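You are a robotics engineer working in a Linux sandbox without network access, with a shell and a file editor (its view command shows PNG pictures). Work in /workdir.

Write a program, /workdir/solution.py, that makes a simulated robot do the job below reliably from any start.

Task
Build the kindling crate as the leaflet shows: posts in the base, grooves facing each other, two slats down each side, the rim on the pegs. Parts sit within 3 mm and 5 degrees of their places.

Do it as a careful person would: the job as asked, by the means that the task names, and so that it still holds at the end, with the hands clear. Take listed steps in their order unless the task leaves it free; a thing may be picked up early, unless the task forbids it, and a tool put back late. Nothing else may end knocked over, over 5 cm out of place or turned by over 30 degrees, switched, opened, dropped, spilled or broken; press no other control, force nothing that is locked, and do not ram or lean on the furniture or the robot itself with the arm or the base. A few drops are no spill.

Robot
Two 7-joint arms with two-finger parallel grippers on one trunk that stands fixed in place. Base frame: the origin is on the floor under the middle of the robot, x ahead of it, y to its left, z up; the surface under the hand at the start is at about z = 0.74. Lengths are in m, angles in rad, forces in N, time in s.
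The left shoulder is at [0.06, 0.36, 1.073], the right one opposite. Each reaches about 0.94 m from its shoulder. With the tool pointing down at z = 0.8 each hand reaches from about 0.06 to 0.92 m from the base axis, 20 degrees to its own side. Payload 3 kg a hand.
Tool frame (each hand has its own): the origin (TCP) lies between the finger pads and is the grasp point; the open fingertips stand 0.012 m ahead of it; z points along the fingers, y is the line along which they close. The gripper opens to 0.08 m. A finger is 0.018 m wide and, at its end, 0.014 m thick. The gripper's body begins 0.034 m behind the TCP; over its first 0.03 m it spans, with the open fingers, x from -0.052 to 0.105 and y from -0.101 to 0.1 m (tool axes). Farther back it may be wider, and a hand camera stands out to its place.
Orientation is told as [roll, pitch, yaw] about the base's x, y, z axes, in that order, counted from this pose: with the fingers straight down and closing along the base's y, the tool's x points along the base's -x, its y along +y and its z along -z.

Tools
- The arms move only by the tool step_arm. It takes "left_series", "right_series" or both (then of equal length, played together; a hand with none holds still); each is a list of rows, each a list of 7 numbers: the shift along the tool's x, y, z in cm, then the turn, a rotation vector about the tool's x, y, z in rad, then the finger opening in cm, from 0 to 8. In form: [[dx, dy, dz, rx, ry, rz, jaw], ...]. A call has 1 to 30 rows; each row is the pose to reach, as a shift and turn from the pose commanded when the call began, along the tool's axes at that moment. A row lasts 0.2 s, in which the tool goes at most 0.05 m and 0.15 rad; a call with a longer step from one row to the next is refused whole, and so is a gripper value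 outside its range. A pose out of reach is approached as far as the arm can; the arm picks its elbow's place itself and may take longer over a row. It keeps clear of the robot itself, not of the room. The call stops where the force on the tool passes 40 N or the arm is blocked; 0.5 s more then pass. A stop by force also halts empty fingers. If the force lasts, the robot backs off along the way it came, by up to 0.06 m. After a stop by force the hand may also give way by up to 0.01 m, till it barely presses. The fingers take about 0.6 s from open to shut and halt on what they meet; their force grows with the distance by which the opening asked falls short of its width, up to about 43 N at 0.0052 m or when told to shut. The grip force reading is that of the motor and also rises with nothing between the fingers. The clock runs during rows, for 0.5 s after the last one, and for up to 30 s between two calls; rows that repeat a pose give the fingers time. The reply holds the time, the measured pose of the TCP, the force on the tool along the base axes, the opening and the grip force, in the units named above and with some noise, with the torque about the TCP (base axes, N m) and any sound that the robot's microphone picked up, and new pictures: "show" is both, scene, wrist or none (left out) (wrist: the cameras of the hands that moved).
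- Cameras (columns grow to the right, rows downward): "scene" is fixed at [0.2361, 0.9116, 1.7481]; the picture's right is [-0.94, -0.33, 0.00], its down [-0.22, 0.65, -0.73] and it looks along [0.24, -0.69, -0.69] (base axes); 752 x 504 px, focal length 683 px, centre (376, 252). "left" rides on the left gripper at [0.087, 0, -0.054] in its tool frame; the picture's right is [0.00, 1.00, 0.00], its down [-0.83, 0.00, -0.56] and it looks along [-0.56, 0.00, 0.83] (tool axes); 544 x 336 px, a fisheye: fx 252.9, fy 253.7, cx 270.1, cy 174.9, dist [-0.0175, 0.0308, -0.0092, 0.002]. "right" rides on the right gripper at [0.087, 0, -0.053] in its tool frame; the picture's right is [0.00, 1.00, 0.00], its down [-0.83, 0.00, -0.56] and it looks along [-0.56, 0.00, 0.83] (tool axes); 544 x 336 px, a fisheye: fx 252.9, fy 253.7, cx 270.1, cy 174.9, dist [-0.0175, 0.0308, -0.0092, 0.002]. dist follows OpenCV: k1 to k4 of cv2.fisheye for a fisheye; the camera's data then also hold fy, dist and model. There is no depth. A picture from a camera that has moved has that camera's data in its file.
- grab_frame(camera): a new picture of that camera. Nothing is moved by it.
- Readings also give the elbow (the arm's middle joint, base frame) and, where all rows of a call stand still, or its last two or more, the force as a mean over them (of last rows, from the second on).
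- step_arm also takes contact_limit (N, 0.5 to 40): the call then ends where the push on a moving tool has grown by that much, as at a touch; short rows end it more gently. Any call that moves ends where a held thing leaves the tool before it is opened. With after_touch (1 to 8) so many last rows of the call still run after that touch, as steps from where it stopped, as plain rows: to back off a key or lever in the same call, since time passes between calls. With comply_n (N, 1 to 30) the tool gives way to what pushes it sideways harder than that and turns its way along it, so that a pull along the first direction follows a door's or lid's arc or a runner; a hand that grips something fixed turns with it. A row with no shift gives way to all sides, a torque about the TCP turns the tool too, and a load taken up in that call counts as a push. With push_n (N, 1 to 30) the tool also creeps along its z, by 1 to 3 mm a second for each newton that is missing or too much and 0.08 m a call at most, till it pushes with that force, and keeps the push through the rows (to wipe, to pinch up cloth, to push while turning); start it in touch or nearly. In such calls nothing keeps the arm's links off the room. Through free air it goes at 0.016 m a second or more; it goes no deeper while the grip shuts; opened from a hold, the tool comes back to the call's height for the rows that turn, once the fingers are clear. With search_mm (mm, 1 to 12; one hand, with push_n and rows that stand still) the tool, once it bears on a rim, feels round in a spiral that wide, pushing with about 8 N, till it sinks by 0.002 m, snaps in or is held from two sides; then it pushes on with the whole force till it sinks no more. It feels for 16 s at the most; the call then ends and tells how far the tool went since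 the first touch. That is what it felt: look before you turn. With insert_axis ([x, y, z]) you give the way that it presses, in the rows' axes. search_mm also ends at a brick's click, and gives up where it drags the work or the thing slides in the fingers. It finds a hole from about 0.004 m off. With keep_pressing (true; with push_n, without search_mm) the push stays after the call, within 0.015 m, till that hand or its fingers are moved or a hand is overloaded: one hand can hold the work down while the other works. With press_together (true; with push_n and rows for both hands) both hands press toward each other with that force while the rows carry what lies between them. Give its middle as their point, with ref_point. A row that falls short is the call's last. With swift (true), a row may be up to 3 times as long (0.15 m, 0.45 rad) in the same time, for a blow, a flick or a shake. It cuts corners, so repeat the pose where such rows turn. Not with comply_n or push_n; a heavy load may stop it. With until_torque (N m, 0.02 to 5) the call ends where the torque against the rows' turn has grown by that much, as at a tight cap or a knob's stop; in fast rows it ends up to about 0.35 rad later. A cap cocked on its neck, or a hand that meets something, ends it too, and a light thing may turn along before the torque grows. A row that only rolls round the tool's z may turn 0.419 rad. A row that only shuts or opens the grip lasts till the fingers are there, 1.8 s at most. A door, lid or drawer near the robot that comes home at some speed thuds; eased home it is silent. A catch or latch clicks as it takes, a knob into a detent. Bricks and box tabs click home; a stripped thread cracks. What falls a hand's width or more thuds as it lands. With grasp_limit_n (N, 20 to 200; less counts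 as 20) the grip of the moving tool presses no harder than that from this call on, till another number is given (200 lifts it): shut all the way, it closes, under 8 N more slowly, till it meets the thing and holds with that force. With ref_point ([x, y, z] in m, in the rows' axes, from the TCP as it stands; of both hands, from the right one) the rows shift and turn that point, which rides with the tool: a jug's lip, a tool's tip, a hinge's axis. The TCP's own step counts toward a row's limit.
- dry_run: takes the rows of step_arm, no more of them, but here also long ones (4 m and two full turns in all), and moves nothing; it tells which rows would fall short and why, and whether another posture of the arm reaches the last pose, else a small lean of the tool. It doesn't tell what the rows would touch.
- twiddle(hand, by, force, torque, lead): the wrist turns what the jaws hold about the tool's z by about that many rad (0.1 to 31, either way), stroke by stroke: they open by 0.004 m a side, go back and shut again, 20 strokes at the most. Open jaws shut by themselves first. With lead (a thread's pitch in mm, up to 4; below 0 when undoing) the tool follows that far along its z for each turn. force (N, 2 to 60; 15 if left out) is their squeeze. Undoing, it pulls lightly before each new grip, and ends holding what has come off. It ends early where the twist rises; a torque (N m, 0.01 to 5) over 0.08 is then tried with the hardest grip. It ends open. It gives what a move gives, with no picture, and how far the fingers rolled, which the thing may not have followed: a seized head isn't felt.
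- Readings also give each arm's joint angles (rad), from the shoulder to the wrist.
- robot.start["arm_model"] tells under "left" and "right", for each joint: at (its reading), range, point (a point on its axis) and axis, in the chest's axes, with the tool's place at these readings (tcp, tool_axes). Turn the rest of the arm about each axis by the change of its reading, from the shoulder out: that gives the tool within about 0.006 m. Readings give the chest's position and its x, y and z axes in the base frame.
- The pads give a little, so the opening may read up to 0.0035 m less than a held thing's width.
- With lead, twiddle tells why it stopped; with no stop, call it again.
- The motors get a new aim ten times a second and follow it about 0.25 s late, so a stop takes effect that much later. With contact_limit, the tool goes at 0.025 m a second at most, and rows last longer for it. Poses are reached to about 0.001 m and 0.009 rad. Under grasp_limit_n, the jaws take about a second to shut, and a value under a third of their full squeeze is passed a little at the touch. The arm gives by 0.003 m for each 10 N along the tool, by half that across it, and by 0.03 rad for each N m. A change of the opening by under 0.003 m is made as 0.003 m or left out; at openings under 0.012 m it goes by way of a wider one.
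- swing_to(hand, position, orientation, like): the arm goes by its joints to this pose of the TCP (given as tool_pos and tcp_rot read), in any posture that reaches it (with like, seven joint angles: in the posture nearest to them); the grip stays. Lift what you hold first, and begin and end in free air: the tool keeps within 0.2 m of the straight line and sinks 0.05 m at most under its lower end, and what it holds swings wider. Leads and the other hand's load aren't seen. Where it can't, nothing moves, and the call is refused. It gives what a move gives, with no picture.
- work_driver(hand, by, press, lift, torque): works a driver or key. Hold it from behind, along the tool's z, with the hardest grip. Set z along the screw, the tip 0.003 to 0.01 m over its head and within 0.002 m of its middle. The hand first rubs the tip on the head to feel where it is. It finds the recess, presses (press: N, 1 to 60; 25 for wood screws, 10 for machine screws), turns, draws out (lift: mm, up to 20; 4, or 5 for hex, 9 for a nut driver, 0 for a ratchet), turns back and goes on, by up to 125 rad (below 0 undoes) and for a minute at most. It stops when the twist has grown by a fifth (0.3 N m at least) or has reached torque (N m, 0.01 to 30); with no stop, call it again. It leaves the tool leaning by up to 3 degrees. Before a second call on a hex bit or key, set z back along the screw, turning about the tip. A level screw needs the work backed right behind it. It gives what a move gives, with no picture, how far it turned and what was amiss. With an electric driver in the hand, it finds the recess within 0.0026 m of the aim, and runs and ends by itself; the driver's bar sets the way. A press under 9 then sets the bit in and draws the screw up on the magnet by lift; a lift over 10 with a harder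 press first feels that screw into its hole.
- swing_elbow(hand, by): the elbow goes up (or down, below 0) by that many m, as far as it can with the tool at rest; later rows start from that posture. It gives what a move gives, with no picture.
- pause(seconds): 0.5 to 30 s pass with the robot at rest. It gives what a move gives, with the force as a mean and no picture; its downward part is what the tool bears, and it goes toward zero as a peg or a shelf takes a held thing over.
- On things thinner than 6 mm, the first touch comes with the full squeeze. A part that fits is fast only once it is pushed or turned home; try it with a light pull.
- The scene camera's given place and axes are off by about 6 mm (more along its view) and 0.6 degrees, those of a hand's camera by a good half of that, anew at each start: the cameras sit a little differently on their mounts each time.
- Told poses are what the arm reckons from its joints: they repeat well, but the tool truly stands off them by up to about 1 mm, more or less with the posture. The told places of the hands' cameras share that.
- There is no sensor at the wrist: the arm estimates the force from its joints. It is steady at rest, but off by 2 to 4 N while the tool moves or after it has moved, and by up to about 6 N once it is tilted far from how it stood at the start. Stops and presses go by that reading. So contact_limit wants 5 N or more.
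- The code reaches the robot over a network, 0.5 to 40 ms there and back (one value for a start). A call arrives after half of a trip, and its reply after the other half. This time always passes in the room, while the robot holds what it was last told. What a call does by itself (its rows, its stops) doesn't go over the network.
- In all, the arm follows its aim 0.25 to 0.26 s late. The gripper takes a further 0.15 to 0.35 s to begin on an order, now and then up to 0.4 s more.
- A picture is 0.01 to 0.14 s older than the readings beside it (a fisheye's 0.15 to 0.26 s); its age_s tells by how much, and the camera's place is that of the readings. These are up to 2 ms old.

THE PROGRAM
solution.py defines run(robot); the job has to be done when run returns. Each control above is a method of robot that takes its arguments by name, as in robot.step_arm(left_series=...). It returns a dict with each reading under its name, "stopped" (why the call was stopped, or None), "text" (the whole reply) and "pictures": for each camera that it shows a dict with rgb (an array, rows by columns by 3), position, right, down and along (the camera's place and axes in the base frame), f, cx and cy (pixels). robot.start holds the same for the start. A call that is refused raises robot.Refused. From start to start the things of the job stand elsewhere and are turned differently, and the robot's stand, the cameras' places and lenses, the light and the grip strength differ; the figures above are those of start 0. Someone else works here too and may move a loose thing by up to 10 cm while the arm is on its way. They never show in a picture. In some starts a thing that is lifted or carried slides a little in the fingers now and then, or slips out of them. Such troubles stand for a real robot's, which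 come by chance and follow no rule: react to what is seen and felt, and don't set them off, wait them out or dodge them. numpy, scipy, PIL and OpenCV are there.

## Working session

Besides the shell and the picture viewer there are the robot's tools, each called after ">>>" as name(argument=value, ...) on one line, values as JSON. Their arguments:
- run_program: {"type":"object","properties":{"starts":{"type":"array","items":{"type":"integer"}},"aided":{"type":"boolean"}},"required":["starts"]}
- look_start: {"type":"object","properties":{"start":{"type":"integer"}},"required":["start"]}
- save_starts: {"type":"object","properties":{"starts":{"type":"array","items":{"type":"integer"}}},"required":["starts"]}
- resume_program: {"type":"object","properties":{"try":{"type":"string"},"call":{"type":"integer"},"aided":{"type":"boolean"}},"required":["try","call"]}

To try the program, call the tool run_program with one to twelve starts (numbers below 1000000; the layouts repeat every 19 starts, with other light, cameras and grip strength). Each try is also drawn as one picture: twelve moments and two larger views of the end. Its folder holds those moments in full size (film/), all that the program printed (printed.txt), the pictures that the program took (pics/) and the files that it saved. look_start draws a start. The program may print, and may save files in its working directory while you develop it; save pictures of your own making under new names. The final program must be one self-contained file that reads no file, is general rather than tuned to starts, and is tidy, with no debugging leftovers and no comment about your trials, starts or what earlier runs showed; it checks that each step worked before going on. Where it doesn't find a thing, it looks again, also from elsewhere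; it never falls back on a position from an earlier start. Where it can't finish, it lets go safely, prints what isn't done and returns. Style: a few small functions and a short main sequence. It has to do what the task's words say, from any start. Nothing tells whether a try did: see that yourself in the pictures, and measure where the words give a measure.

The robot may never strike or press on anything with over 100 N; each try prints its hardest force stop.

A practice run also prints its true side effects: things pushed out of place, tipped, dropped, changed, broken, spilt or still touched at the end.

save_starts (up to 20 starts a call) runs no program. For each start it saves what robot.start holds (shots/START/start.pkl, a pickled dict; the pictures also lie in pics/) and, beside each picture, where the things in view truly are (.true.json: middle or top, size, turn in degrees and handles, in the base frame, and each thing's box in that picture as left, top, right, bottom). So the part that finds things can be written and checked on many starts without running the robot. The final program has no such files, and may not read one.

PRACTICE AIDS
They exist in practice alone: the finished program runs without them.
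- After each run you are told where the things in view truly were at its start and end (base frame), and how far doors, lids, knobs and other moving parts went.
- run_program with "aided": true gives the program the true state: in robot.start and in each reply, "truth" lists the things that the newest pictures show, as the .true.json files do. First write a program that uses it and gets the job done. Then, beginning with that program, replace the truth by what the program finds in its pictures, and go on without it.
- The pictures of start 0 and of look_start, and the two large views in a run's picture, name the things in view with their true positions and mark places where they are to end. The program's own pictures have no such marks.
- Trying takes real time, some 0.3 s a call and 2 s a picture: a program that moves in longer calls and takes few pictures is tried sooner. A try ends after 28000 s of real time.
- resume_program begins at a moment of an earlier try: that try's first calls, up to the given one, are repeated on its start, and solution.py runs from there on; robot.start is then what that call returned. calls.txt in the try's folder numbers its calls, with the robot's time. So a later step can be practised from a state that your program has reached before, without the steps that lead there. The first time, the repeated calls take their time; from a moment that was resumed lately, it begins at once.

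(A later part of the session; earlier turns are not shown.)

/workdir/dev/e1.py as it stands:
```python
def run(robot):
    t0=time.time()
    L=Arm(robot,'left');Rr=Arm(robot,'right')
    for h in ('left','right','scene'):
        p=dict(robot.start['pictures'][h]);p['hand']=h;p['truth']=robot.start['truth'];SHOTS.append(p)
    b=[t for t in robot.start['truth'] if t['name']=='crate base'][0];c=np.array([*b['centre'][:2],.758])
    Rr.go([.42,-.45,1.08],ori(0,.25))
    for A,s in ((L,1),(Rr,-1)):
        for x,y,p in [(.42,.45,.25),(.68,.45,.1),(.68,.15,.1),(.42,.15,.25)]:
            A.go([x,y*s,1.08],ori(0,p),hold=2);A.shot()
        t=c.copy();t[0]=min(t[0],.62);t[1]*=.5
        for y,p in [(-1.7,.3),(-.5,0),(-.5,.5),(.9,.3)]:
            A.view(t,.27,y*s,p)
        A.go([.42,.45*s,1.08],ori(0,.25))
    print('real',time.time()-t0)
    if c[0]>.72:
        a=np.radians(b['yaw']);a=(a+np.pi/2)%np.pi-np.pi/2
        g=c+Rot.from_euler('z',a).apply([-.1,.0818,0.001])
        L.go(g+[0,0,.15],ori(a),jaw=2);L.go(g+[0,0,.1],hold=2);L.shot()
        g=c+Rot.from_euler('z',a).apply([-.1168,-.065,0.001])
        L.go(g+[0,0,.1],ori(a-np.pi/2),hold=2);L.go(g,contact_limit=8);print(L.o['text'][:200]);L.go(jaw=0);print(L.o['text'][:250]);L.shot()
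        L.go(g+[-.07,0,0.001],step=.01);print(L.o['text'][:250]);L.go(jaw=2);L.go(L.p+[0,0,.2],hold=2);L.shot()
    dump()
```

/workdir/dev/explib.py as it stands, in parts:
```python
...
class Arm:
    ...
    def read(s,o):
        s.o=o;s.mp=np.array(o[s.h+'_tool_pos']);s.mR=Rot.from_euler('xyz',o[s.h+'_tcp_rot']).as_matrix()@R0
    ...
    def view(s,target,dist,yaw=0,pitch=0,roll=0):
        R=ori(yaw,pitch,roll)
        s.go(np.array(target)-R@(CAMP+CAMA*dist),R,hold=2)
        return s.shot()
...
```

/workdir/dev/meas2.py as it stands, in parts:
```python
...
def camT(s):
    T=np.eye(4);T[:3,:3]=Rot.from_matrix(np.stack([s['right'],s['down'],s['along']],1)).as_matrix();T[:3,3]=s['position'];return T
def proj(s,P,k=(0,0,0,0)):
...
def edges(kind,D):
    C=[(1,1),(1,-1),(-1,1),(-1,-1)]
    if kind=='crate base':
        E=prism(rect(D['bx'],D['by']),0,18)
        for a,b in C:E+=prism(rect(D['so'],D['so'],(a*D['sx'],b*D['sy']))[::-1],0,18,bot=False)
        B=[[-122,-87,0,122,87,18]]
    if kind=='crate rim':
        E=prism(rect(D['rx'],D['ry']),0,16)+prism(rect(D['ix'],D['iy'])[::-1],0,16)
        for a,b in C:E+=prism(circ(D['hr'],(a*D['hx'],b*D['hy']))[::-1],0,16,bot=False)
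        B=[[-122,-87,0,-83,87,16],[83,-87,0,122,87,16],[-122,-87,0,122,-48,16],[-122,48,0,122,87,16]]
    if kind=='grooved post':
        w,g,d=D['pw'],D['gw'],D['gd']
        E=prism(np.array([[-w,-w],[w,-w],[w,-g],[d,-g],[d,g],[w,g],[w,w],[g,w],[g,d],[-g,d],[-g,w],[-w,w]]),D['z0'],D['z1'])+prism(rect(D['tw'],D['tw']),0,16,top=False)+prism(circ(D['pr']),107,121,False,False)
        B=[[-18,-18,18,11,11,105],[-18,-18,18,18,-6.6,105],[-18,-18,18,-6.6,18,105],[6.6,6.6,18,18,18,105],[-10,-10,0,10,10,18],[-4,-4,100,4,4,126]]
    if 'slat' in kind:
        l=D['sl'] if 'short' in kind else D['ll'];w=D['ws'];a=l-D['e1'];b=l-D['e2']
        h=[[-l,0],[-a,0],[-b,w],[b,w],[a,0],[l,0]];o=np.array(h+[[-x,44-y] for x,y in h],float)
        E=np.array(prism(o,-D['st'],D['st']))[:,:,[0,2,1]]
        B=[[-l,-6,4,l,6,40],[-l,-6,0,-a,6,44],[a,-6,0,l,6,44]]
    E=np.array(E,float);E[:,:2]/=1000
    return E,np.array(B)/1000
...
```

View /workdir/view/a.png

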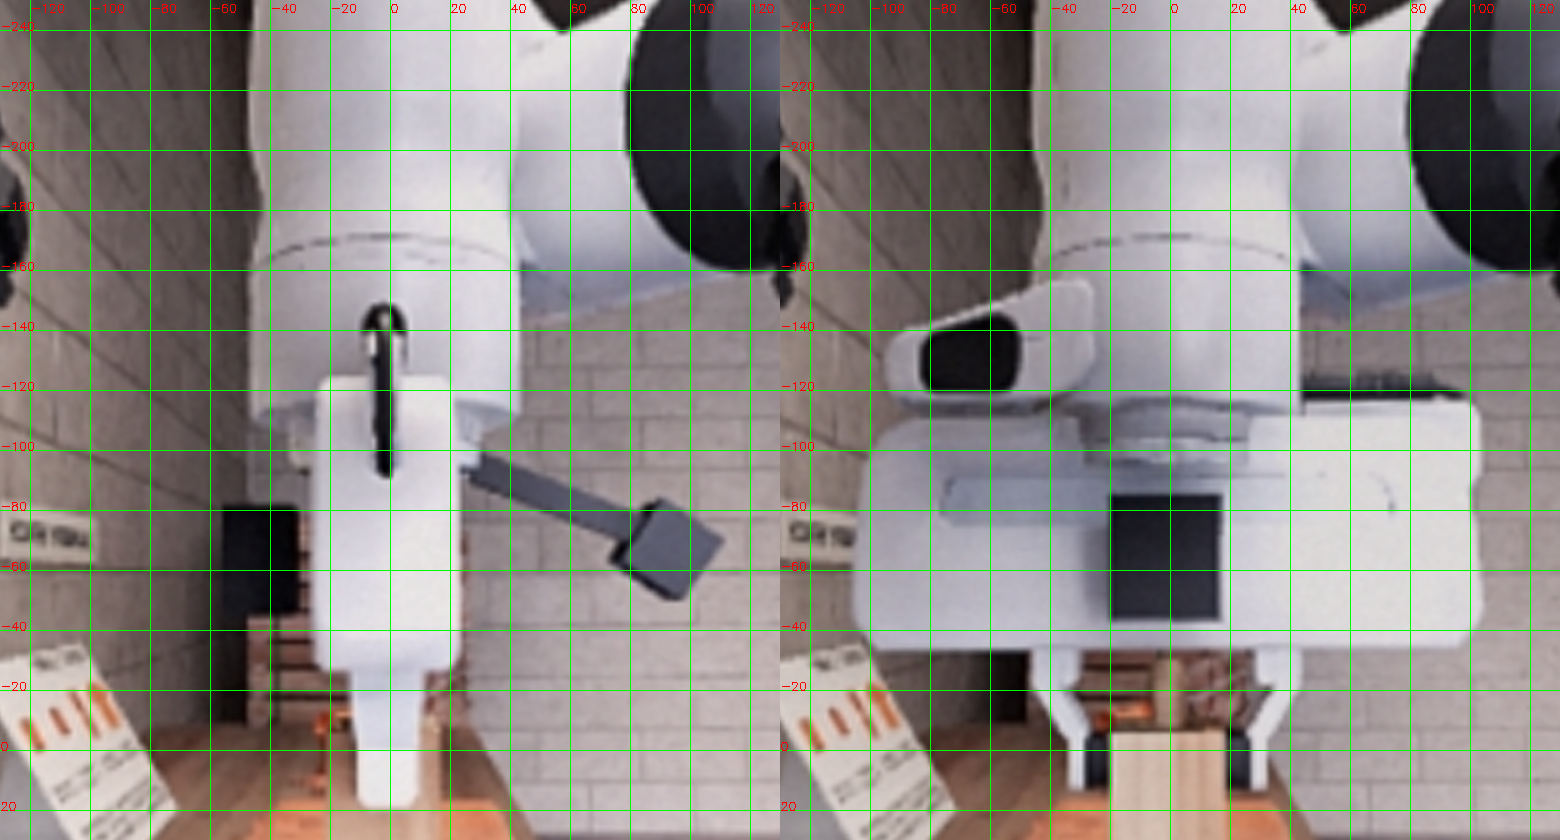

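```bash
cd /workdir && mkdir -p src && cat > src/10_geometry.py <<'E'
"""Builds the kindling crate: four posts, two courses of slats, then the rim.

The hand cameras find the wooden parts on the blue bench and measure them by fitting edge models.
Each part is measured before it is gripped, in the fingers, and again once it is in its place.
Poses are 4x4 matrices in metres; the drawings of the parts and of the hand are in millimetres.
"""
from dataclasses import dataclass
from itertools import product

import cv2
import numpy as np
from numpy.linalg import inv, norm
from scipy.linalg import eigh
from scipy.ndimage import gaussian_filter1d
from scipy.spatial.transform import Rotation

MM = 0.001
BENCH_Z = 0.74


class Setback(Exception):
    """A step did not work; look again and try once more."""


# ---------------------------------------------------------------- poses

def pose(shift=(0, 0, 0), turn=(0, 0, 0)):
    matrix = np.eye(4)
    matrix[:3, :3] = Rotation.from_rotvec(turn).as_matrix()
    matrix[:3, 3] = shift
    return matrix


def spin(angle):
    return pose(turn=(0, 0, angle))


def raised(start, height):
    return pose((0, 0, height)) @ start


def at_height(start, z):
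    return raised(start, z - start[2, 3])


def carry(by, points):
    return points @ by[:3, :3].T + by[:3, 3]


def offset(start, end):
    """The shift and the turn, in the outer axes, that lead from one pose to another."""
    turn = Rotation.from_matrix(end[:3, :3] @ start[:3, :3].T).as_rotvec()
    return np.r_[end[:3, 3] - start[:3, 3], turn]


def nudged(start, step):
    """The pose that lies an offset away from start."""
    end = pose(turn=step[3:]) @ start
    end[:3, 3] = start[:3, 3] + step[:3]
    return end


def near(first, second, distance, angle):
    step = offset(first, second)
    return norm(step[:3]) < distance and norm(step[3:]) < angle


def unit(vectors):
    return vectors / (norm(vectors, axis=-1, keepdims=True) + 1e-12)


def dots(first, second):
    return (first * second).sum(-1)


# ---------------------------------------------------------------- the parts

def rectangle(half_x, half_y):
    return np.array([[half_x, -half_y], [half_x, half_y], [-half_x, half_y], [-half_x, -half_y]], float)


def circle(radius):
    angles = np.arange(16) * np.pi / 8
    return 1.02 * radius * np.c_[np.cos(angles), np.sin(angles)]


def prism(outline, low, high, caps=(-1, 1)):
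    """Convex edges (end, end, normal, normal) of an outline: anticlockwise a solid, else a hole."""
    ahead = np.roll(outline, -1, 0)
    sides = unit(np.c_[(ahead - outline)[:, ::-1] * (1, -1), np.zeros(len(outline))])
    edges = []
    for a, b, side, next_side in zip(outline, ahead, sides, np.roll(sides, -1, 0)):
        for cap in caps:
            z = high if cap > 0 else low
            edges.append([(*a, z), (*b, z), (0, 0, cap), side])
        if np.cross(side, next_side)[2] > 0:
            edges.append([(*b, low), (*b, high), side, next_side])
    return edges


def corners(box):
    return np.array(list(product(*zip(box[:3], box[3:]))))


class Shape:
    """A kind of part: points along its edges, and boxes that fill it, about its middle."""

    def __init__(self, name, edges, boxes, spacing):
        edges = np.array(edges, float)
        runs = edges[:, 1] - edges[:, 0]
        lengths = norm(runs, axis=1)
        counts = np.clip((lengths / spacing).astype(int), 1, 4 + lengths // (2 * spacing)).astype(int)
        which = np.repeat(np.arange(len(edges)), counts)
        shares = np.concatenate([(np.arange(count) + 0.8) / (count + 0.6) for count in counts])
        self.name = name
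        self.points = (edges[which, 0] + shares[:, None] * runs[which]) * MM
        self.tangents = unit(runs[which])
        self.normals = edges[which, 2:]
        self.boxes = np.array(boxes) * MM
        self.corners = np.concatenate([corners(box) for box in self.boxes])
        self.half = self.corners.max(0)


def make_post():
    section = np.array([[-18, -18], [18, -18], [18, -6.7], [11, -6.7], [11, 6.7], [18, 6.7],
                        [18, 18], [6.7, 18], [6.7, 11], [-6.7, 11], [-6.7, 18], [-18, 18]])
    edges = prism(section, -47, 41.8) + prism(rectangle(10.5, 10.5), -63, -47, (-1,)) + prism(circle(6), 44, 59, ())
    boxes = [[-18, -18, -47, 18, -6.7, 41.8], [-18, -18, -47, -6.7, 18, 41.8], [-11, -11, -47, 11, 11, 41.8],
             [6.7, 6.7, -47, 18, 18, 41.8], [-10.5, -10.5, -63, 10.5, 10.5, -45], [-4.6, -4.6, 40, 4.6, 4.6, 63]]
    return Shape("post", edges, boxes, 2.2)


def make_slat(name, half):
    foot, waist = half - 18, half - 26
    lower = np.array([[-half, -22], [-foot, -22], [-waist, -16], [waist, -16], [foot, -22], [half, -22]], float)
    edges = np.array(prism(np.r_[lower, -lower], -6, 6))[:, :, [0, 2, 1]]
    boxes = [[-half, -6, -16, half, 6, 16], [-half, -6, -22, -foot, 6, 22], [foot, -6, -22, half, 6, 22]]
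    return Shape(name, edges, boxes, 2.8)


def make_board(name, half, hole, window, boxes):
    edges = prism(rectangle(122, 87), -half, half) + window
    for middle in rectangle(100, 65):
        edges += prism(hole[::-1] + middle, -half, half, (1,))
    return Shape(name, edges, boxes, 3.5)


POST = make_post()
LONG = make_slat("long slat", 88)
SHORT = make_slat("short slat", 53)
BASE = make_board("base", 9, rectangle(11.5, 11.5), [], [[-122, -87, -9, 122, 87, 9]])
RIM = make_board("rim", 8, circle(6.7), prism(rectangle(86, 51)[::-1], -8, 8),
                 [[-122, -87, -8, -86, 87, 8], [86, -87, -8, 122, 87, 8],
                  [-122, -87, -8, 122, -51, 8], [-122, 51, -8, 122, 87, 8]])
KIT = {BASE: 1, RIM: 1, POST: 4, LONG: 4, SHORT: 4}

# How far a part may be from where it is expected: shifts, then turns.
ON_BENCH = np.array([30, 30, 0.7, 2, 2, 500]) * MM
IN_CRATE = np.array([1, 1, 0.4, 6, 6, 40]) * MM
IN_FINGERS = np.array([0.5, 0.7, 0.5, 8, 6, 10]) * MM
SLID = np.array([10, 1.5, 10, 40, 300, 30]) * MM
ANYHOW = np.array([20, 20, 20, 400, 400, 400]) * MM


@dataclass(eq=False)
class Part:
    """One piece of the kit. While a hand holds it, its pose is given in that tool's frame."""
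    shape: Shape
    pose: np.ndarray
    play: np.ndarray
    held: bool = False
    slot: object = None


def resting(shape, turned):
    """The same place and turn, with the part's lowest corner on the bench."""
    return raised(turned, BENCH_Z - carry(turned, shape.corners)[:, 2].min())


# ---------------------------------------------------------------- the hand's drawing

DOWN = pose(turn=(0, np.pi, 0))
MOUNT = pose((0.0866, 0, -0.0533), (-0.4673, -0.4673, 1.5206))


def finger_boxes(opening):
    inner = opening / MM / 2
    finger = np.array([[-9, inner, -7, 9, inner + 14, 12], [-10, inner + 6, -14, 10, inner + 19, -7],
                       [-11, inner + 9, -34, 11, inner + 26, -14]])
    return np.r_[finger, finger[:, [0, 4, 2, 3, 1, 5]] * (1, -1, 1, 1, -1, 1)] * MM


E
cat > src/20_vision.py <<'E'
# ---------------------------------------------------------------- pictures

BLUE, WOOD = -0.13, -0.04
BLOOM = 0.25


class Shot:
    """One picture of a hand camera, with the pose of the tool that took it."""

    def __init__(self, hand, picture, opening):
        self.hand, self.opening = hand, opening
        rgb = picture["rgb"].astype(np.float32)
        self.warmth = cv2.GaussianBlur((rgb[..., 0] - rgb[..., 2]) / (rgb[..., 0] + rgb[..., 2] + 20), (0, 0), 0.6)
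        self.layers = np.dstack([rgb, np.tanh(10 * (self.warmth - WOOD))])
        self.focal = np.array([picture["f"], picture["fy"]])
        self.centre = np.array([picture["cx"], picture["cy"]]) + CENTRE
        self.lens = np.r_[picture["dist"][::-1], 1]
        told = pose(picture["position"])
        told[:3, :3] = Rotation.from_matrix(np.c_[picture["right"], picture["down"], picture["along"]]).as_matrix()
        self.tool = told @ inv(MOUNT)
        self.remount()

    def remount(self):
        """Takes over the hand's newest calibration, and marks where the fingers hide the view."""
        self.camera = self.tool @ self.hand.mount
        fingers = np.zeros(self.warmth.shape, np.uint8)
        for box in finger_boxes(self.opening):
            outline = self.project(carry(inv(self.hand.mount), corners(box)))
            cv2.fillConvexPoly(fingers, cv2.convexHull(outline.astype(np.int32)), 1)
        fingers[-18:] = 1
        self.fingers = cv2.dilate(fingers, np.ones((21, 21), np.uint8)) > 0

    def project(self, points):
        """Pixels of points that are given in the camera's frame."""
        radius = np.hypot(points[..., 0], points[..., 1]) + 1e-12
        angle = np.arctan2(radius, points[..., 2])
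        scale = angle * np.polyval(self.lens, angle * angle) / radius
        return points[..., :2] * scale[..., None] * self.focal + self.centre

    def locate(self, points):
        """Pixels of such points, the nearest array indices, and whether the picture shows them."""
        pixels = self.project(points)
        size = np.array(self.warmth.shape[::-1])
        column, row = np.clip(np.rint(pixels), 0, size - 1).astype(int).T
        distance = norm(points, axis=1)
        shown = ((pixels > 3) & (pixels < size - 4)).all(1) & (points[:, 2] > 0.53 * distance)
        return pixels, (row, column), shown & ~(self.fingers[row, column] & (distance > 0.095))

    def pose_of(self, part):
        return self.tool @ part.pose if part.held else part.pose


def hidden(eye, points, shape, where):
    """Which points a part hides from the eye."""
    back = inv(where)
    eye = carry(back, eye)
    rays = carry(back, points) - eye + 1e-12
    low = (shape.boxes[:, None, :3] + 0.5 * MM - eye) / rays
    high = (shape.boxes[:, None, 3:] - 0.5 * MM - eye) / rays
    enter, leave = np.minimum(low, high).max(2), np.maximum(low, high).min(2)
    return ((enter < leave) & (enter < 1) & (leave > 0)).any(0)


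def seen_edges(part, shot, camera, others, fine):
    """The part's edge points in view: camera-frame points, pixels, outward normals, outline flags."""
    shape, where = part.shape, shot.pose_of(part)
    to_camera = inv(camera) @ where
    facing = dots(shape.normals, unit(inv(to_camera)[:3, 3] - shape.points)[:, None])
    sharp = dots(shape.normals[:, 0], shape.normals[:, 1]) < 0.5
    outline = (facing > 0).sum(1) == 1
    points = carry(to_camera, shape.points)
    pixels, _, keep = shot.locate(points)
    if fine:
        grazing = ((facing > 0) & (facing < 0.9 * norm(points, axis=1)[:, None])).any(1)
        keep &= np.where(sharp, (facing > 0).any(1) & ~grazing, outline)
    else:
        keep &= outline
    for other in {part, *others}:
        if keep.any():
            keep[keep] = ~hidden(camera[:3, 3], carry(where, shape.points[keep]), other.shape, shot.pose_of(other))
    points, pixels = points[keep], pixels[keep]
    along, outward = (shot.project(points + 1e-4 * way[keep] @ to_camera[:3, :3].T) - pixels
                      for way in (shape.tangents, shape.normals.sum(1)))
    normals = unit(along)[:, ::-1] * (1, -1)
    return points, pixels, normals * np.where(dots(normals, outward) < 0, -1, 1)[:, None], outline[keep]


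def edge_gaps(shot, pixels, normals, outline, reach):
    """How far along its normal the picture's edge lies from each point, and how clear it is (0 to 1)."""
    steps = np.arange(-reach - 2, reach + 2.1, 0.5)
    line = pixels[:, None] + steps[:, None] * normals[:, None]
    aside = normals[:, None, ::-1] * (1, -1)
    profile = sum(cv2.remap(shot.layers, (line + k * aside).astype(np.float32), None, cv2.INTER_CUBIC,
                            borderMode=cv2.BORDER_REPLICATE) for k in (-1, 0, 1)) / 3
    slope = gaussian_filter1d(profile, 1.3, axis=1, order=1)
    light = gaussian_filter1d(profile[..., :3].mean(2), 1.3, axis=1)
    strength = norm(slope[..., :3], axis=2)
    contrast = strength / (light + 40)
    merit = np.sqrt(contrast) + np.where(outline[:, None], -1.5 * slope[..., 3], -abs(slope[..., 3]))
    peak = (strength > np.roll(strength, 1, 1)) & (strength >= np.roll(strength, -1, 1)) & (abs(steps) <= reach)
    merit = np.where(peak, merit * np.exp(-0.5 * (steps / reach) ** 2), 0)
    rows, best = np.arange(len(pixels)), merit[:, 4:-4].argmax(1) + 4
    before, top, after = (strength[rows, best + k] for k in (-1, 0, 1))
    gaps = steps[best] + np.clip(0.25 * (after - before) / (2 * top - before - after + 1e-6), -0.5, 0.5)
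    inner, outer = light[rows, best - 4], light[rows, best + 4]
    clarity = np.clip((contrast[rows, best] - 0.008) / 0.02, 0, 1) * (merit[rows, best] > 0)
    return gaps - BLOOM * (inner - outer) / (inner + outer + 1), clarity


def match(part, shot, camera, others, reach):
    """Edge gaps, their clarity, and how they change as the part or the camera moves."""
    points, pixels, normals, outline = seen_edges(part, shot, camera, others, reach < 4.5)
    if not len(points):
        return np.zeros(0), np.zeros(0), np.zeros((0, 6)), np.zeros((0, 6))
    gaps, clarity = edge_gaps(shot, pixels, normals, outline, reach)
    pull = dots(shot.project(points[:, None] + 1e-6 * np.eye(3)) - pixels[:, None], normals[:, None]) / 1e-6
    to_outer = inv(shot.tool) @ camera if part.held else camera
    outer_pull, arms = pull @ to_outer[:3, :3].T, carry(to_outer, points) - part.pose[:3, 3]
    return gaps, clarity, np.c_[outer_pull, np.cross(arms, outer_pull)], -np.c_[pull, np.cross(points, pull)]


# ---------------------------------------------------------------- fitting

FINE, COARSE = (4, 2.5, 1.5), (14, 9, 6, 4, 2.5, 1.5)
EDGE_NOISE = 0.5
SMALL_MOVE = np.array([0.15, 0.15, 0.15, 0.3, 0.3, 0.3]) * MM
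LARGE_MOVE = np.array([0.4, 0.4, 0.4, 0.8, 0.8, 0.8]) * MM
MOUNT_PLAY = np.array([5, 5, 5, 8, 8, 8]) * MM


def robust_step(slopes, gaps, clarity, astray, play, scale):
    """The least-squares step that closes the gaps, heeds the priors and ignores stray edges."""
    step = np.zeros(len(play))
    for width in scale * np.array([3, 2, 1.4, 1, 1, 1]):
        weights = clarity / (1 + ((gaps - slopes @ step) / width) ** 2) ** 2 / EDGE_NOISE ** 2
        step = np.linalg.solve(slopes.T @ (slopes * weights[:, None]) + np.diag(play ** -2.0),
                               slopes.T @ (weights * gaps) - astray / play ** 2)
    return step.reshape(-1, 6)


def fit(parts, shots, others=(), reaches=FINE, drift=SMALL_MOVE, mount_play=None):
    """Moves the parts onto the edges in the shots and returns the correction of the camera's mount.

    Each shot may be off by the drift, but the last one is taken as exact unless the mount is sought.
    """
    expected = [part.pose for part in parts]
    exact = SMALL_MOVE / 100
    ending = [exact, exact] if mount_play is None else [drift, mount_play]
    play = np.concatenate([part.play for part in parts] + [drift] * (len(shots) - 1) + ending)
    shifts = np.zeros((len(shots) + 1, 6))
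    for reach in reaches:
        rows = []
        for (i, part), (j, shot) in product(enumerate(parts), enumerate(shots)):
            camera = shot.camera @ pose(*np.split(shifts[j] + shifts[-1], 2))
            gaps, clarity, by_part, by_camera = match(part, shot, camera, [*parts, *others], reach)
            slopes = np.zeros((len(gaps), len(play) // 6, 6))
            slopes[:, i], slopes[:, len(parts) + j], slopes[:, -1] = by_part, by_camera, by_camera
            rows.append((slopes.reshape(len(gaps), len(play)), gaps, clarity))
        astray = np.concatenate([offset(start, part.pose) for start, part in zip(expected, parts)] + [*shifts])
        step = robust_step(*map(np.concatenate, zip(*rows)), astray, play, 0.35 * reach)
        for part, change in zip(parts, step):
            part.pose = nudged(part.pose, change)
        shifts += step[len(parts):]
    return pose(*np.split(shifts[-1], 2))


def support(part, shots, others=(), slack=0.9):
    """The share of the part's edges that the shots bear out: over all, and in its weakest direction."""
    gaps, clarity, slopes, _ = map(np.concatenate, zip(*(match(part, s, s.camera, others, 2) for s in shots)))
    if len(gaps) < 12:
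        return 0.0, 0.0
    hits = clarity / (1 + (gaps / slack) ** 4)
    ways = unit(slopes[:, :3])
    least = eigh(ways.T @ (ways * hits[:, None]) + 0.5 * hits.mean() * np.eye(3), ways.T @ ways + 0.5 * np.eye(3))[0][0]
    return hits.mean(), least


E
cat > dev/off.py <<'E'
import sys,glob,pickle,types,time
import numpy as np
np.set_printoptions(precision=2,suppress=True,linewidth=190)
def load(upto='99'):
    m=types.ModuleType('sol');sys.modules['sol']=m;m.CENTRE=np.array([0.,0.])
    exec(compile(''.join(open(f).read() for f in sorted(glob.glob('/workdir/src/*.py')) if f.split('/')[-1][:2]<=upto),'/workdir/clean.py','exec'),m.__dict__)
    return m
NAMES={'crate base':'BASE','crate rim':'RIM','grooved post':'POST','long slat':'LONG','short slat':'SHORT'}
def true_parts(m,T):
    return [m.Part(getattr(m,NAMES[t['name']]),m.pose(t['centre'],(0,0,np.radians(t['yaw']))),m.ON_BENCH) for t in T if t['name'] in NAMES]
class H:
    def __init__(s,m,n): s.mount=m.MOUNT.copy();s.name=n
def survey(m,st):
    S=pickle.load(open(f'/workdir/runs/006_start{st}/shots.pkl','rb'))[:19]
    hands={n:H(m,n) for n in('left','right')}
    return hands,[m.Shot(hands[s['hand']],s,.08) for s in S if s['hand']!='scene'],S[0]['truth']
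def draw(m,shot,parts,scale=2,fine=True):
    import cv2
    im=cv2.resize(np.ascontiguousarray(shot.layers[...,2::-1]).astype(np.uint8),None,fx=scale,fy=scale,interpolation=cv2.INTER_CUBIC)
    for p in parts:
        pts,px,n,o=m.seen_edges(p,shot,shot.camera,parts,fine)
        if not len(px): continue
        g,c=m.edge_gaps(shot,px,n,o,2)
        for q,gg,cc in zip(px,g,c):
            cv2.circle(im,tuple(((q+.5)*scale*16-8).astype(int)),20,(0,200,0) if abs(gg)<.9 and cc>.5 else (0,0,255),-1,cv2.LINE_AA,4)
    return im
STARTS=[1,3,5,7,8,9,10,12,15,17]
E
cat > dev/t.py <<'E'
from off import *
m=load('20')
# intrinsics study: residual of a free fit as a function of the principal point / focal / bloom
import itertools
def run(cx,cy,fs,bloom,verbose=False):
    m.CENTRE=np.array([cx,cy]);m.BLOOM=bloom;out=[];Z=[]
    for st in STARTS[:6] if not verbose else STARTS:
        hands,shots,T=survey(m,st)
        for s in shots: s.focal=s.focal*fs
        for h in hands.values():
            P=true_parts(m,T);b=P[0];ss=[s for s in shots if s.hand is h][-6:]
            b.play=np.array([30,30,3,2,2,500])*1e-3
            c=m.fit([b],ss,P,m.COARSE+(1.5,),m.LARGE_MOVE,m.MOUNT_PLAY);h.mount=h.mount@c
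            for s in ss:s.remount()
            D=[]
            for s in ss[-4:]:
                q=m.Part(b.shape,b.pose,m.ANYHOW);m.fit([q],[s],P[1:],(2,1.5));g,cl,*_=m.match(q,s,s.camera,P[1:],1.5);out.append(np.mean(np.minimum(abs(g[cl>.5]),.4)));D.append(m.offset(b.pose,q.pose)*1000)
            Z.append(D)
            if verbose: print(st,h.name,m.offset(np.eye(4),c)*1000,m.offset(true_parts(m,T)[0].pose,b.pose)*1000,np.std(D,0))
    print(cx,cy,fs,bloom,'res',round(np.mean(out),4),np.sqrt(np.mean(np.var(Z,1),0)))
run(0,0,1,.25,True)
for a in [(-.5,0,1,.25),(0,-.5,1,.25),(0,.5,1,.25),(0,0,1,.25),(0,0,1.004,.25),(0,0,.996,.25),(0,0,1,.1),(0,0,1,.4)]: run(*a)
E
cd dev; time python3 t.py
```

```text
1 left [ 5.09  0.14 -1.37 -1.24 -3.72  2.68] [-0.31 -0.55 -0.13 -0.34  0.87  1.02] [0.1  0.19 0.21 0.56 0.76 0.62]
1 right [-2.81  0.35 -1.89 -4.83  8.53  1.46] [-0.6   0.63 -1.5  -0.93  1.09  3.41] [0.09 0.05 0.09 1.19 0.63 0.47]
3 left [-0.98  1.56  0.1  -3.16  1.01  1.22] [-1.04  0.41  1.11  0.83  0.1  -3.13] [0.2  0.6  0.83 1.68 1.63 1.26]
3 right [-0.81  3.3   4.09 -4.21  1.16 -0.93] [-0.28  0.24 -0.72  0.97  1.16 -2.08] [0.09 0.24 0.13 1.03 0.58 0.71]
5 left [-1.64  3.15  1.05 -2.77 -1.25  6.53] [0.69 0.42 1.01 0.18 0.06 0.14] [0.23 0.02 0.12 1.24 1.4  0.7 ]
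5 right [ 3.51  0.59 -7.23  4.07  8.07  4.2 ] [ 0.07  0.19 -0.55  1.    0.29 -1.1 ] [0.07 0.1  0.27 1.15 1.94 0.53]
7 left [ 0.61  3.06 -0.15 -0.79 -2.95 -6.24] [ 0.97  0.2   1.17  1.06 -0.4  -8.06] [0.13 0.09 0.23 2.19 0.53 0.93]
7 right [ 2.7   0.76 -1.72 -5.73 -4.78  2.03] [ 0.24 -0.21  2.22  2.32 -1.06 -8.34] [0.18 0.27 0.57 2.83 1.41 1.16]
8 left [-0.54 -1.56  1.55  3.06 -0.66 -2.66] [-0.6  -1.11  0.18  0.53 -0.93  3.52] [0.1  0.28 0.38 3.79 1.36 1.57]
8 right [ 0.72 -0.78 -6.26  1.8   7.22 -0.69] [ 0.05  0.04 -0.23  0.52 -0.53  3.13] [0.12 0.21 0.35 1.85 0.65 0.63]
9 left [-2.54 -3.03  5.91  4.68 -1.69  3.44] [-0.83 -1.72  0.07 -1.78  0.91 -4.09] [0.05 0.23 0.1  2.32 2.49 0.46]
9 right [ 2.   -1.9  -3.42 -5.34  0.79  5.79] [-0.05 -0.38  0.12 -0.47  0.06 -5.22] [0.14 0.11 0.15 0.91 0.79 1.02]
10 left [-1.79 -1.46  0.85 -3.57  2.22 -5.1 ] [-1.19 -0.21  0.52 -0.03  0.04  0.75] [0.13 0.22 0.2  0.72 2.11 0.41]
10 right [-0.7   2.21  0.7  -4.71  2.03 -4.55] [-0.3  -0.06  0.99 -0.49 -0.87  0.8 ] [0.55 0.3  0.64 3.65 0.98 0.98]
12 left [-2.2   2.32  1.36  3.22 -1.36 -0.97] [ 0.35 -1.03  0.46  0.51 -0.59  4.36] [0.18 0.19 0.17 0.71 0.77 1.15]
12 right [-3.04  1.42 -0.88  1.44 -1.34  3.39] [ 0.86 -1.15  0.59  0.63 -0.85  3.53] [0.24 0.16 0.07 0.59 1.66 1.13]
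15 left [ 0.56 -2.93  2.31 -2.38  6.34  1.39] [-0.78 -1.09  0.   -0.62  0.46 10.34] [0.06 0.19 0.19 1.15 2.21 1.68]
15 right [-2.16  2.99 -1.64 -4.29 -1.39  2.05] [ 0.22 -0.1   0.03 -1.89 -0.04  8.69] [0.36 0.46 0.28 0.47 1.08 2.13]
17 left [ 1.01 -0.84 -1.06  4.33  3.34 -2.01] [-0.05  0.84 -0.96  0.19  0.61  9.78] [0.13 0.05 0.16 0.34 0.66 0.57]
17 right [ 1.39  0.07 -1.46  0.04 -2.9   6.55] [ 0.63  0.49 -1.05  0.61  0.34  6.23] [0.09 0.08 0.13 1.03 0.77 0.72]
0 0 1 0.25 res 0.1046 [0.2  0.24 0.33 1.77 1.36 1.04]
-0.5 0 1 0.25 res 0.1064 [0.13 0.25 0.35 1.99 1.31 0.87]
0 -0.5 1 0.25 res 0.1063 [0.14 0.25 0.35 1.99 1.32 0.85]
0 0.5 1 0.25 res 0.1063 [0.13 0.25 0.36 1.91 1.34 0.97]
0 0 1 0.25 res 0.1061 [0.14 0.25 0.36 1.94 1.33 0.9 ]
0 0 1.004 0.25 res 0.1062 [0.14 0.24 0.34 1.73 1.38 0.9 ]
0 0 0.996 0.25 res 0.1074 [0.14 0.26 0.38 2.31 1.46 0.96]
0 0 1 0.1 res 0.1186 [0.15 0.28 0.43 2.45 1.58 0.87]
0 0 1 0.4 res 0.1045 [0.14 0.23 0.34 1.93 1.26 0.94]
real	0m27.031s
user	0m50.161s
sys	0m0.523s
```

```bash
cd /workdir/dev && cat > t.py <<'E'
from off import *
import cv2
m=load('20');m.BLOOM=0.25
A=[];Y=[];ims=[]
names='con outline bottom*outline rad*dwarm cx cy f k1 fy con*bright rad*con vert'.split()
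for st in STARTS:
    hands,shots,T=survey(m,st)
    for h in hands.values():
        P=true_parts(m,T);ss=[s for s in shots if s.hand is h][-6:]
        c=m.fit(P[:1],ss,P,m.COARSE,m.LARGE_MOVE,m.MOUNT_PLAY);h.mount=h.mount@c
        for s in ss:s.remount()
        c=m.fit(P,ss,P,(3,2,1.5),m.LARGE_MOVE,m.MOUNT_PLAY);h.mount=h.mount@c
        for s in ss:s.remount()
        n=len(P)+len(ss)+1;rows=[]
        for i,p in enumerate(P):
            for j,s in enumerate(ss):
                pts,px,nr,o=m.seen_edges(p,s,s.camera,P,True)
                if len(px)==0: continue
                g,cl,bp,bc=m.match(p,s,s.camera,P,1.5)
                f=lambda k:cv2.remap(s.layers,(px+k*nr)[None].astype(np.float32),None,cv2.INTER_LINEAR)[0]
                a,b=f(-2),f(2);la,lb=a[:,:3].mean(1),b[:,:3].mean(1);con=(la-lb)/(la+lb+1);d=a-b
                rel=(px-s.centre)/253;rad=(rel*nr).sum(1);z=m.carry(s.camera,pts)[:,2]
                F=np.c_[con,o,o*(z<.742),rad*(d[:,0]**2-d[:,2]**2)/((d[:,:3]**2).sum(1)+1),nr,rad*.253,rad*(rel**2).sum(1)*.253,rel[:,1]*nr[:,1]*.253,con*(np.maximum(la,lb)-180)/100,rad*con,o*((a[:,3]-b[:,3])>1)]
                S=np.zeros((len(g),n,6));S[:,i]=bp;S[:,len(P)+j]=bc;S[:,-1]=bc
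                rows.append((np.c_[S.reshape(len(g),-1),F],g,cl*(np.linalg.norm(pts,axis=1)<.4)))
        S,g,cl=map(np.concatenate,zip(*rows));play=np.concatenate([p.play for p in P]+[m.LARGE_MOVE]*len(ss)+[m.MOUNT_PLAY,np.ones(12)*10])
        x=m.robust_step(S,g,cl,play*0,play,.6);A.append(x[-2:].ravel());print(st,h.name,A[-1],np.median(abs(g-S@x.ravel())[cl>.5]),x[len(P):-3].std(0)*1000)
        if st in(8,15): ims.append(draw(m,ss[-3],P,1.5))
print(names);print(np.mean(A,0));print(np.std(A,0))
cv2.imwrite('../view/a.png',np.vstack([np.hstack(ims[:2]),np.hstack(ims[2:])]))
E
time python3 t.py
```

```text
1 left [-0.04 -0.14 -0.19  0.02 -0.33  0.21  2.35 -0.08 -0.95  0.17  0.26 -0.02] 0.09676970879557056 [0.11 0.1  0.17 0.26 0.27 0.37]
1 right [ 0.24 -0.12 -0.16 -0.04 -0.33  0.4   5.03  0.37 -0.76  0.13  0.13 -0.02] 0.09880814780826774 [0.07 0.23 0.09 0.26 0.16 0.45]
3 left [ 0.52 -0.13 -0.14  0.11  0.18  0.69  2.61 -2.08 -0.2   0.2   0.    0.02] 0.11626210799487749 [0.35 0.22 0.54 0.66 0.52 0.74]
3 right [ 0.03 -0.14 -0.13  0.06 -0.27 -0.04 -0.28 -1.59 -0.5   0.06  0.07 -0.03] 0.09027426843037295 [0.18 0.1  0.12 0.21 0.19 0.47]
5 left [ 0.64 -0.06 -0.4   0.18  0.5   0.7  -0.06 -0.2  -0.7   0.07  0.35 -0.03] 0.11811502002311941 [0.08 0.11 0.04 0.22 0.27 0.58]
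5 right [ 0.36 -0.02 -0.43  0.32 -0.03  0.25  1.69 -1.01 -0.61  0.1   0.56 -0.04] 0.10354237147086195 [0.1  0.09 0.16 0.24 0.23 0.41]
7 left [ 0.14 -0.15 -0.07  0.05 -0.48 -0.27  0.85 -0.11 -0.98 -0.09  0.14  0.03] 0.09355839276444819 [0.1  0.15 0.15 0.22 0.24 0.43]
7 right [-0.01 -0.11 -0.17  0.04 -1.12  0.23  4.72 -1.38 -0.67 -0.04  0.23  0.01] 0.10927790404302154 [0.16 0.25 0.3  0.79 0.3  0.56]
8 left [ 0.29 -0.15 -0.2   0.13  0.61  0.27 -0.02 -1.08 -0.05  0.01  0.31 -0.02] 0.11321149402523964 [0.12 0.19 0.05 0.36 0.4  0.77]
8 right [-0.07 -0.16 -0.19  0.16  0.68  0.18  0.63 -1.97 -1.18 -0.07  0.16 -0.02] 0.1148720876273197 [0.14 0.13 0.23 0.23 0.29 0.64]
9 left [ 0.4  -0.14 -0.28  0.24  0.22  0.89  1.46  0.32 -0.73 -0.01  0.27 -0.03] 0.1131710182801861 [0.17 0.13 0.08 0.4  0.25 0.43]
9 right [ 0.26 -0.14 -0.32  0.18  0.23  0.48  3.7  -1.86 -1.03 -0.01  0.33  0.02] 0.12354927440817617 [0.16 0.12 0.2  0.38 0.37 0.81]
10 left [ 0.42 -0.07 -0.32  0.35 -0.09  0.69  2.55 -1.38 -0.75 -0.23  0.22  0.  ] 0.13425582329829855 [0.15 0.21 0.08 0.29 0.31 0.47]
10 right [ 0.01 -0.16 -0.31  0.19  0.96 -0.09  0.09 -0.84 -0.75 -0.12  0.35 -0.02] 0.12628367591326428 [0.3  0.27 0.34 1.29 1.37 0.57]
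12 left [ 0.12 -0.16 -0.26  0.21 -0.06 -0.52  2.32 -1.46 -0.66 -0.    0.37 -0.02] 0.10926328277319136 [0.23 0.11 0.18 0.25 0.54 0.62]
12 right [ 0.19 -0.15 -0.2   0.26  0.03 -0.25  3.06 -2.32 -0.85  0.04  0.32 -0.06] 0.11982190609379545 [0.11 0.17 0.07 0.23 0.45 0.54]
15 left [ 0.41 -0.21 -0.18  0.12 -0.    0.59  1.34 -0.81 -0.75  0.07 -0.01 -0.01] 0.11536996157793558 [0.13 0.08 0.12 0.43 0.38 0.94]
15 right [ 0.02 -0.16 -0.19  0.04  0.32  0.64 -3.06  0.11 -0.12  0.    0.01 -0.03] 0.11376625846433153 [0.34 0.19 0.11 0.28 1.05 1.27]
17 left [ 0.21 -0.04 -0.24  0.15  0.23  1.2   2.09 -0.38 -0.53  0.18  0.24  0.02] 0.09597125460635812 [0.06 0.21 0.12 0.31 0.2  0.4 ]
17 right [-0.03 -0.08 -0.24  0.06 -0.15 -0.21  1.25 -0.94 -0.51 -0.01  0.32  0.  ] 0.08833074046640409 [0.07 0.25 0.13 0.37 0.21 0.26]
['con', 'outline', 'bottom*outline', 'rad*dwarm', 'cx', 'cy', 'f', 'k1', 'fy', 'con*bright', 'rad*con', 'vert']
[ 0.21 -0.12 -0.23  0.14  0.05  0.3   1.62 -0.93 -0.66  0.02  0.23 -0.01]
[0.2  0.04 0.09 0.1  0.45 0.43 1.82 0.8  0.28 0.1  0.14 0.02]
real	0m19.892s
user	0m32.397s
sys	0m0.193s
```

View /workdir/view/a.png

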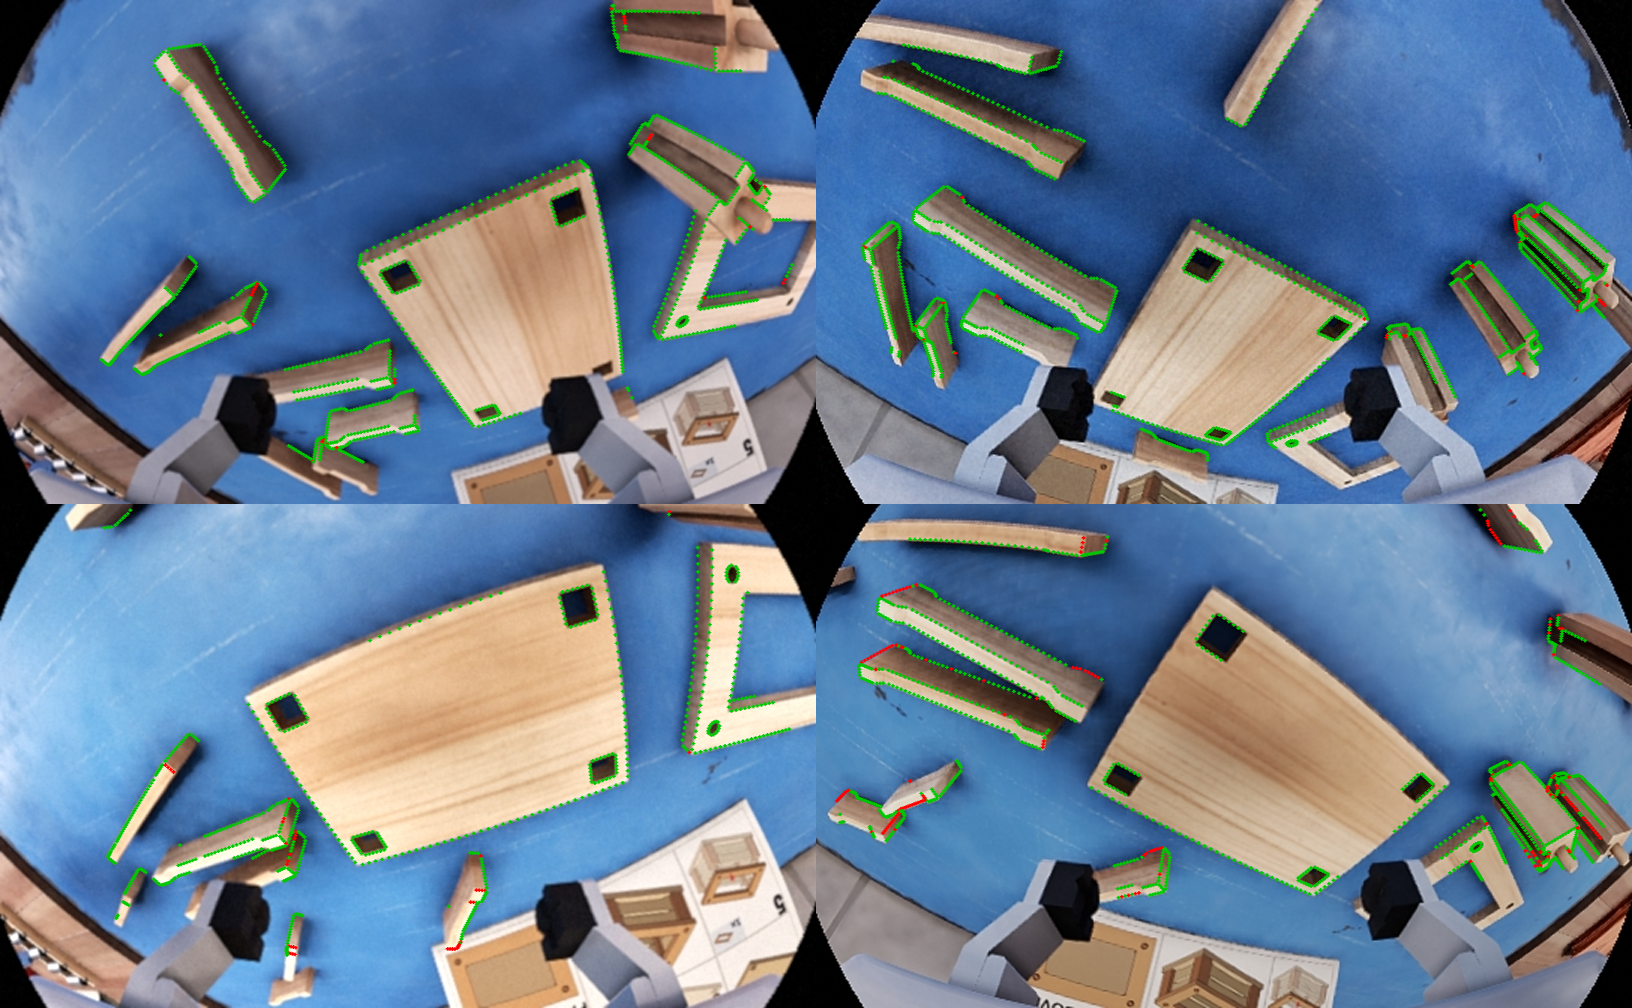

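```bash
cd /workdir/dev && for g in 1.0 1.4 1.8 2.2; do sed -e "s/^m=load('20');m.BLOOM=0.25/m=load('20');m.BLOOM=0\nG=$g\n_i=m.Shot.__init__\ndef ini(s,*a):\n    _i(s,*a);s.layers[...,:3]=255*(s.layers[...,:3]\/255)**G\nm.Shot.__init__=ini/" -e "s/;print(st,h.name,A\[-1\],\(np.median(abs(g-S@x.ravel())\[cl>.5\])\).*/;Y.append([np.median(abs(g[cl>.5])),\1,(cl>.5).sum()])/" -e "s/^print(names)/print(G,np.mean(Y,0)*100)/" t.py > t2.py; OMP_NUM_THREADS=1 python3 t2.py; done
```

```text
1.0 [    25.56     10.99 277215.  ]
[ 0.45 -0.13 -0.23  0.14  0.06  0.34  1.62 -0.88 -0.65  0.03  0.24 -0.01]
[0.2  0.04 0.09 0.1  0.45 0.45 1.84 0.83 0.28 0.11 0.15 0.02]
1.4 [    24.63     10.99 276685.  ]
[ 0.19 -0.12 -0.22  0.17  0.04  0.32  1.56 -0.8  -0.66  0.05  0.19 -0.04]
[0.11 0.04 0.07 0.11 0.46 0.43 1.84 0.84 0.28 0.08 0.11 0.03]
1.8 [    25.23     11.3  275640.  ]
[ 0.04 -0.11 -0.21  0.18  0.04  0.31  1.74 -0.74 -0.66  0.07  0.17 -0.07]
[0.07 0.04 0.08 0.11 0.5  0.41 1.88 0.87 0.28 0.07 0.1  0.03]
2.2 [    26.83     11.77 274865.  ]
[-0.05 -0.1  -0.2   0.17  0.04  0.3   2.   -0.7  -0.65  0.09  0.16 -0.09]
[0.05 0.04 0.11 0.12 0.52 0.41 1.97 0.88 0.28 0.07 0.1  0.04]
```

```bash
cd /workdir/dev && python3 - <<'E'
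s=open('/workdir/src/20_vision.py').read()
s=s.replace("    return points, pixels, normals * np.where(dots(normals, outward) < 0, -1, 1)[:, None], outline[keep]","    global FAC;FAC=facing[keep]\n    return points, pixels, normals * np.where(dots(normals, outward) < 0, -1, 1)[:, None], outline[keep]")
open('/workdir/src/20_vision.py','w').write(s)
s=open('t2.py').read().replace('G=2.2','G=1.9')
s=s.replace("rad*con,o*((a[:,3]-b[:,3])>1)]","o*.253/np.linalg.norm(pts,axis=1)*abs(m.FAC).min(1)/np.linalg.norm(m.FAC,axis=1),~o*.253/np.linalg.norm(pts,axis=1)*(abs(m.FAC).min(1)/np.linalg.norm(m.FAC,axis=1)-.7)]")
open('t2.py','w').write(s)
E
OMP_NUM_THREADS=1 python3 t2.py; sed -i '/global FAC/d' ../src/20_vision.py
```

```text
1.9 [    25.54     11.35 275320.  ]
[ 0.06 -0.15 -0.18  0.25  0.    0.3   1.61 -0.46 -0.6   0.09 -0.13  0.47]
[0.07 0.06 0.07 0.12 0.47 0.38 1.87 0.97 0.28 0.07 0.11 0.19]
```

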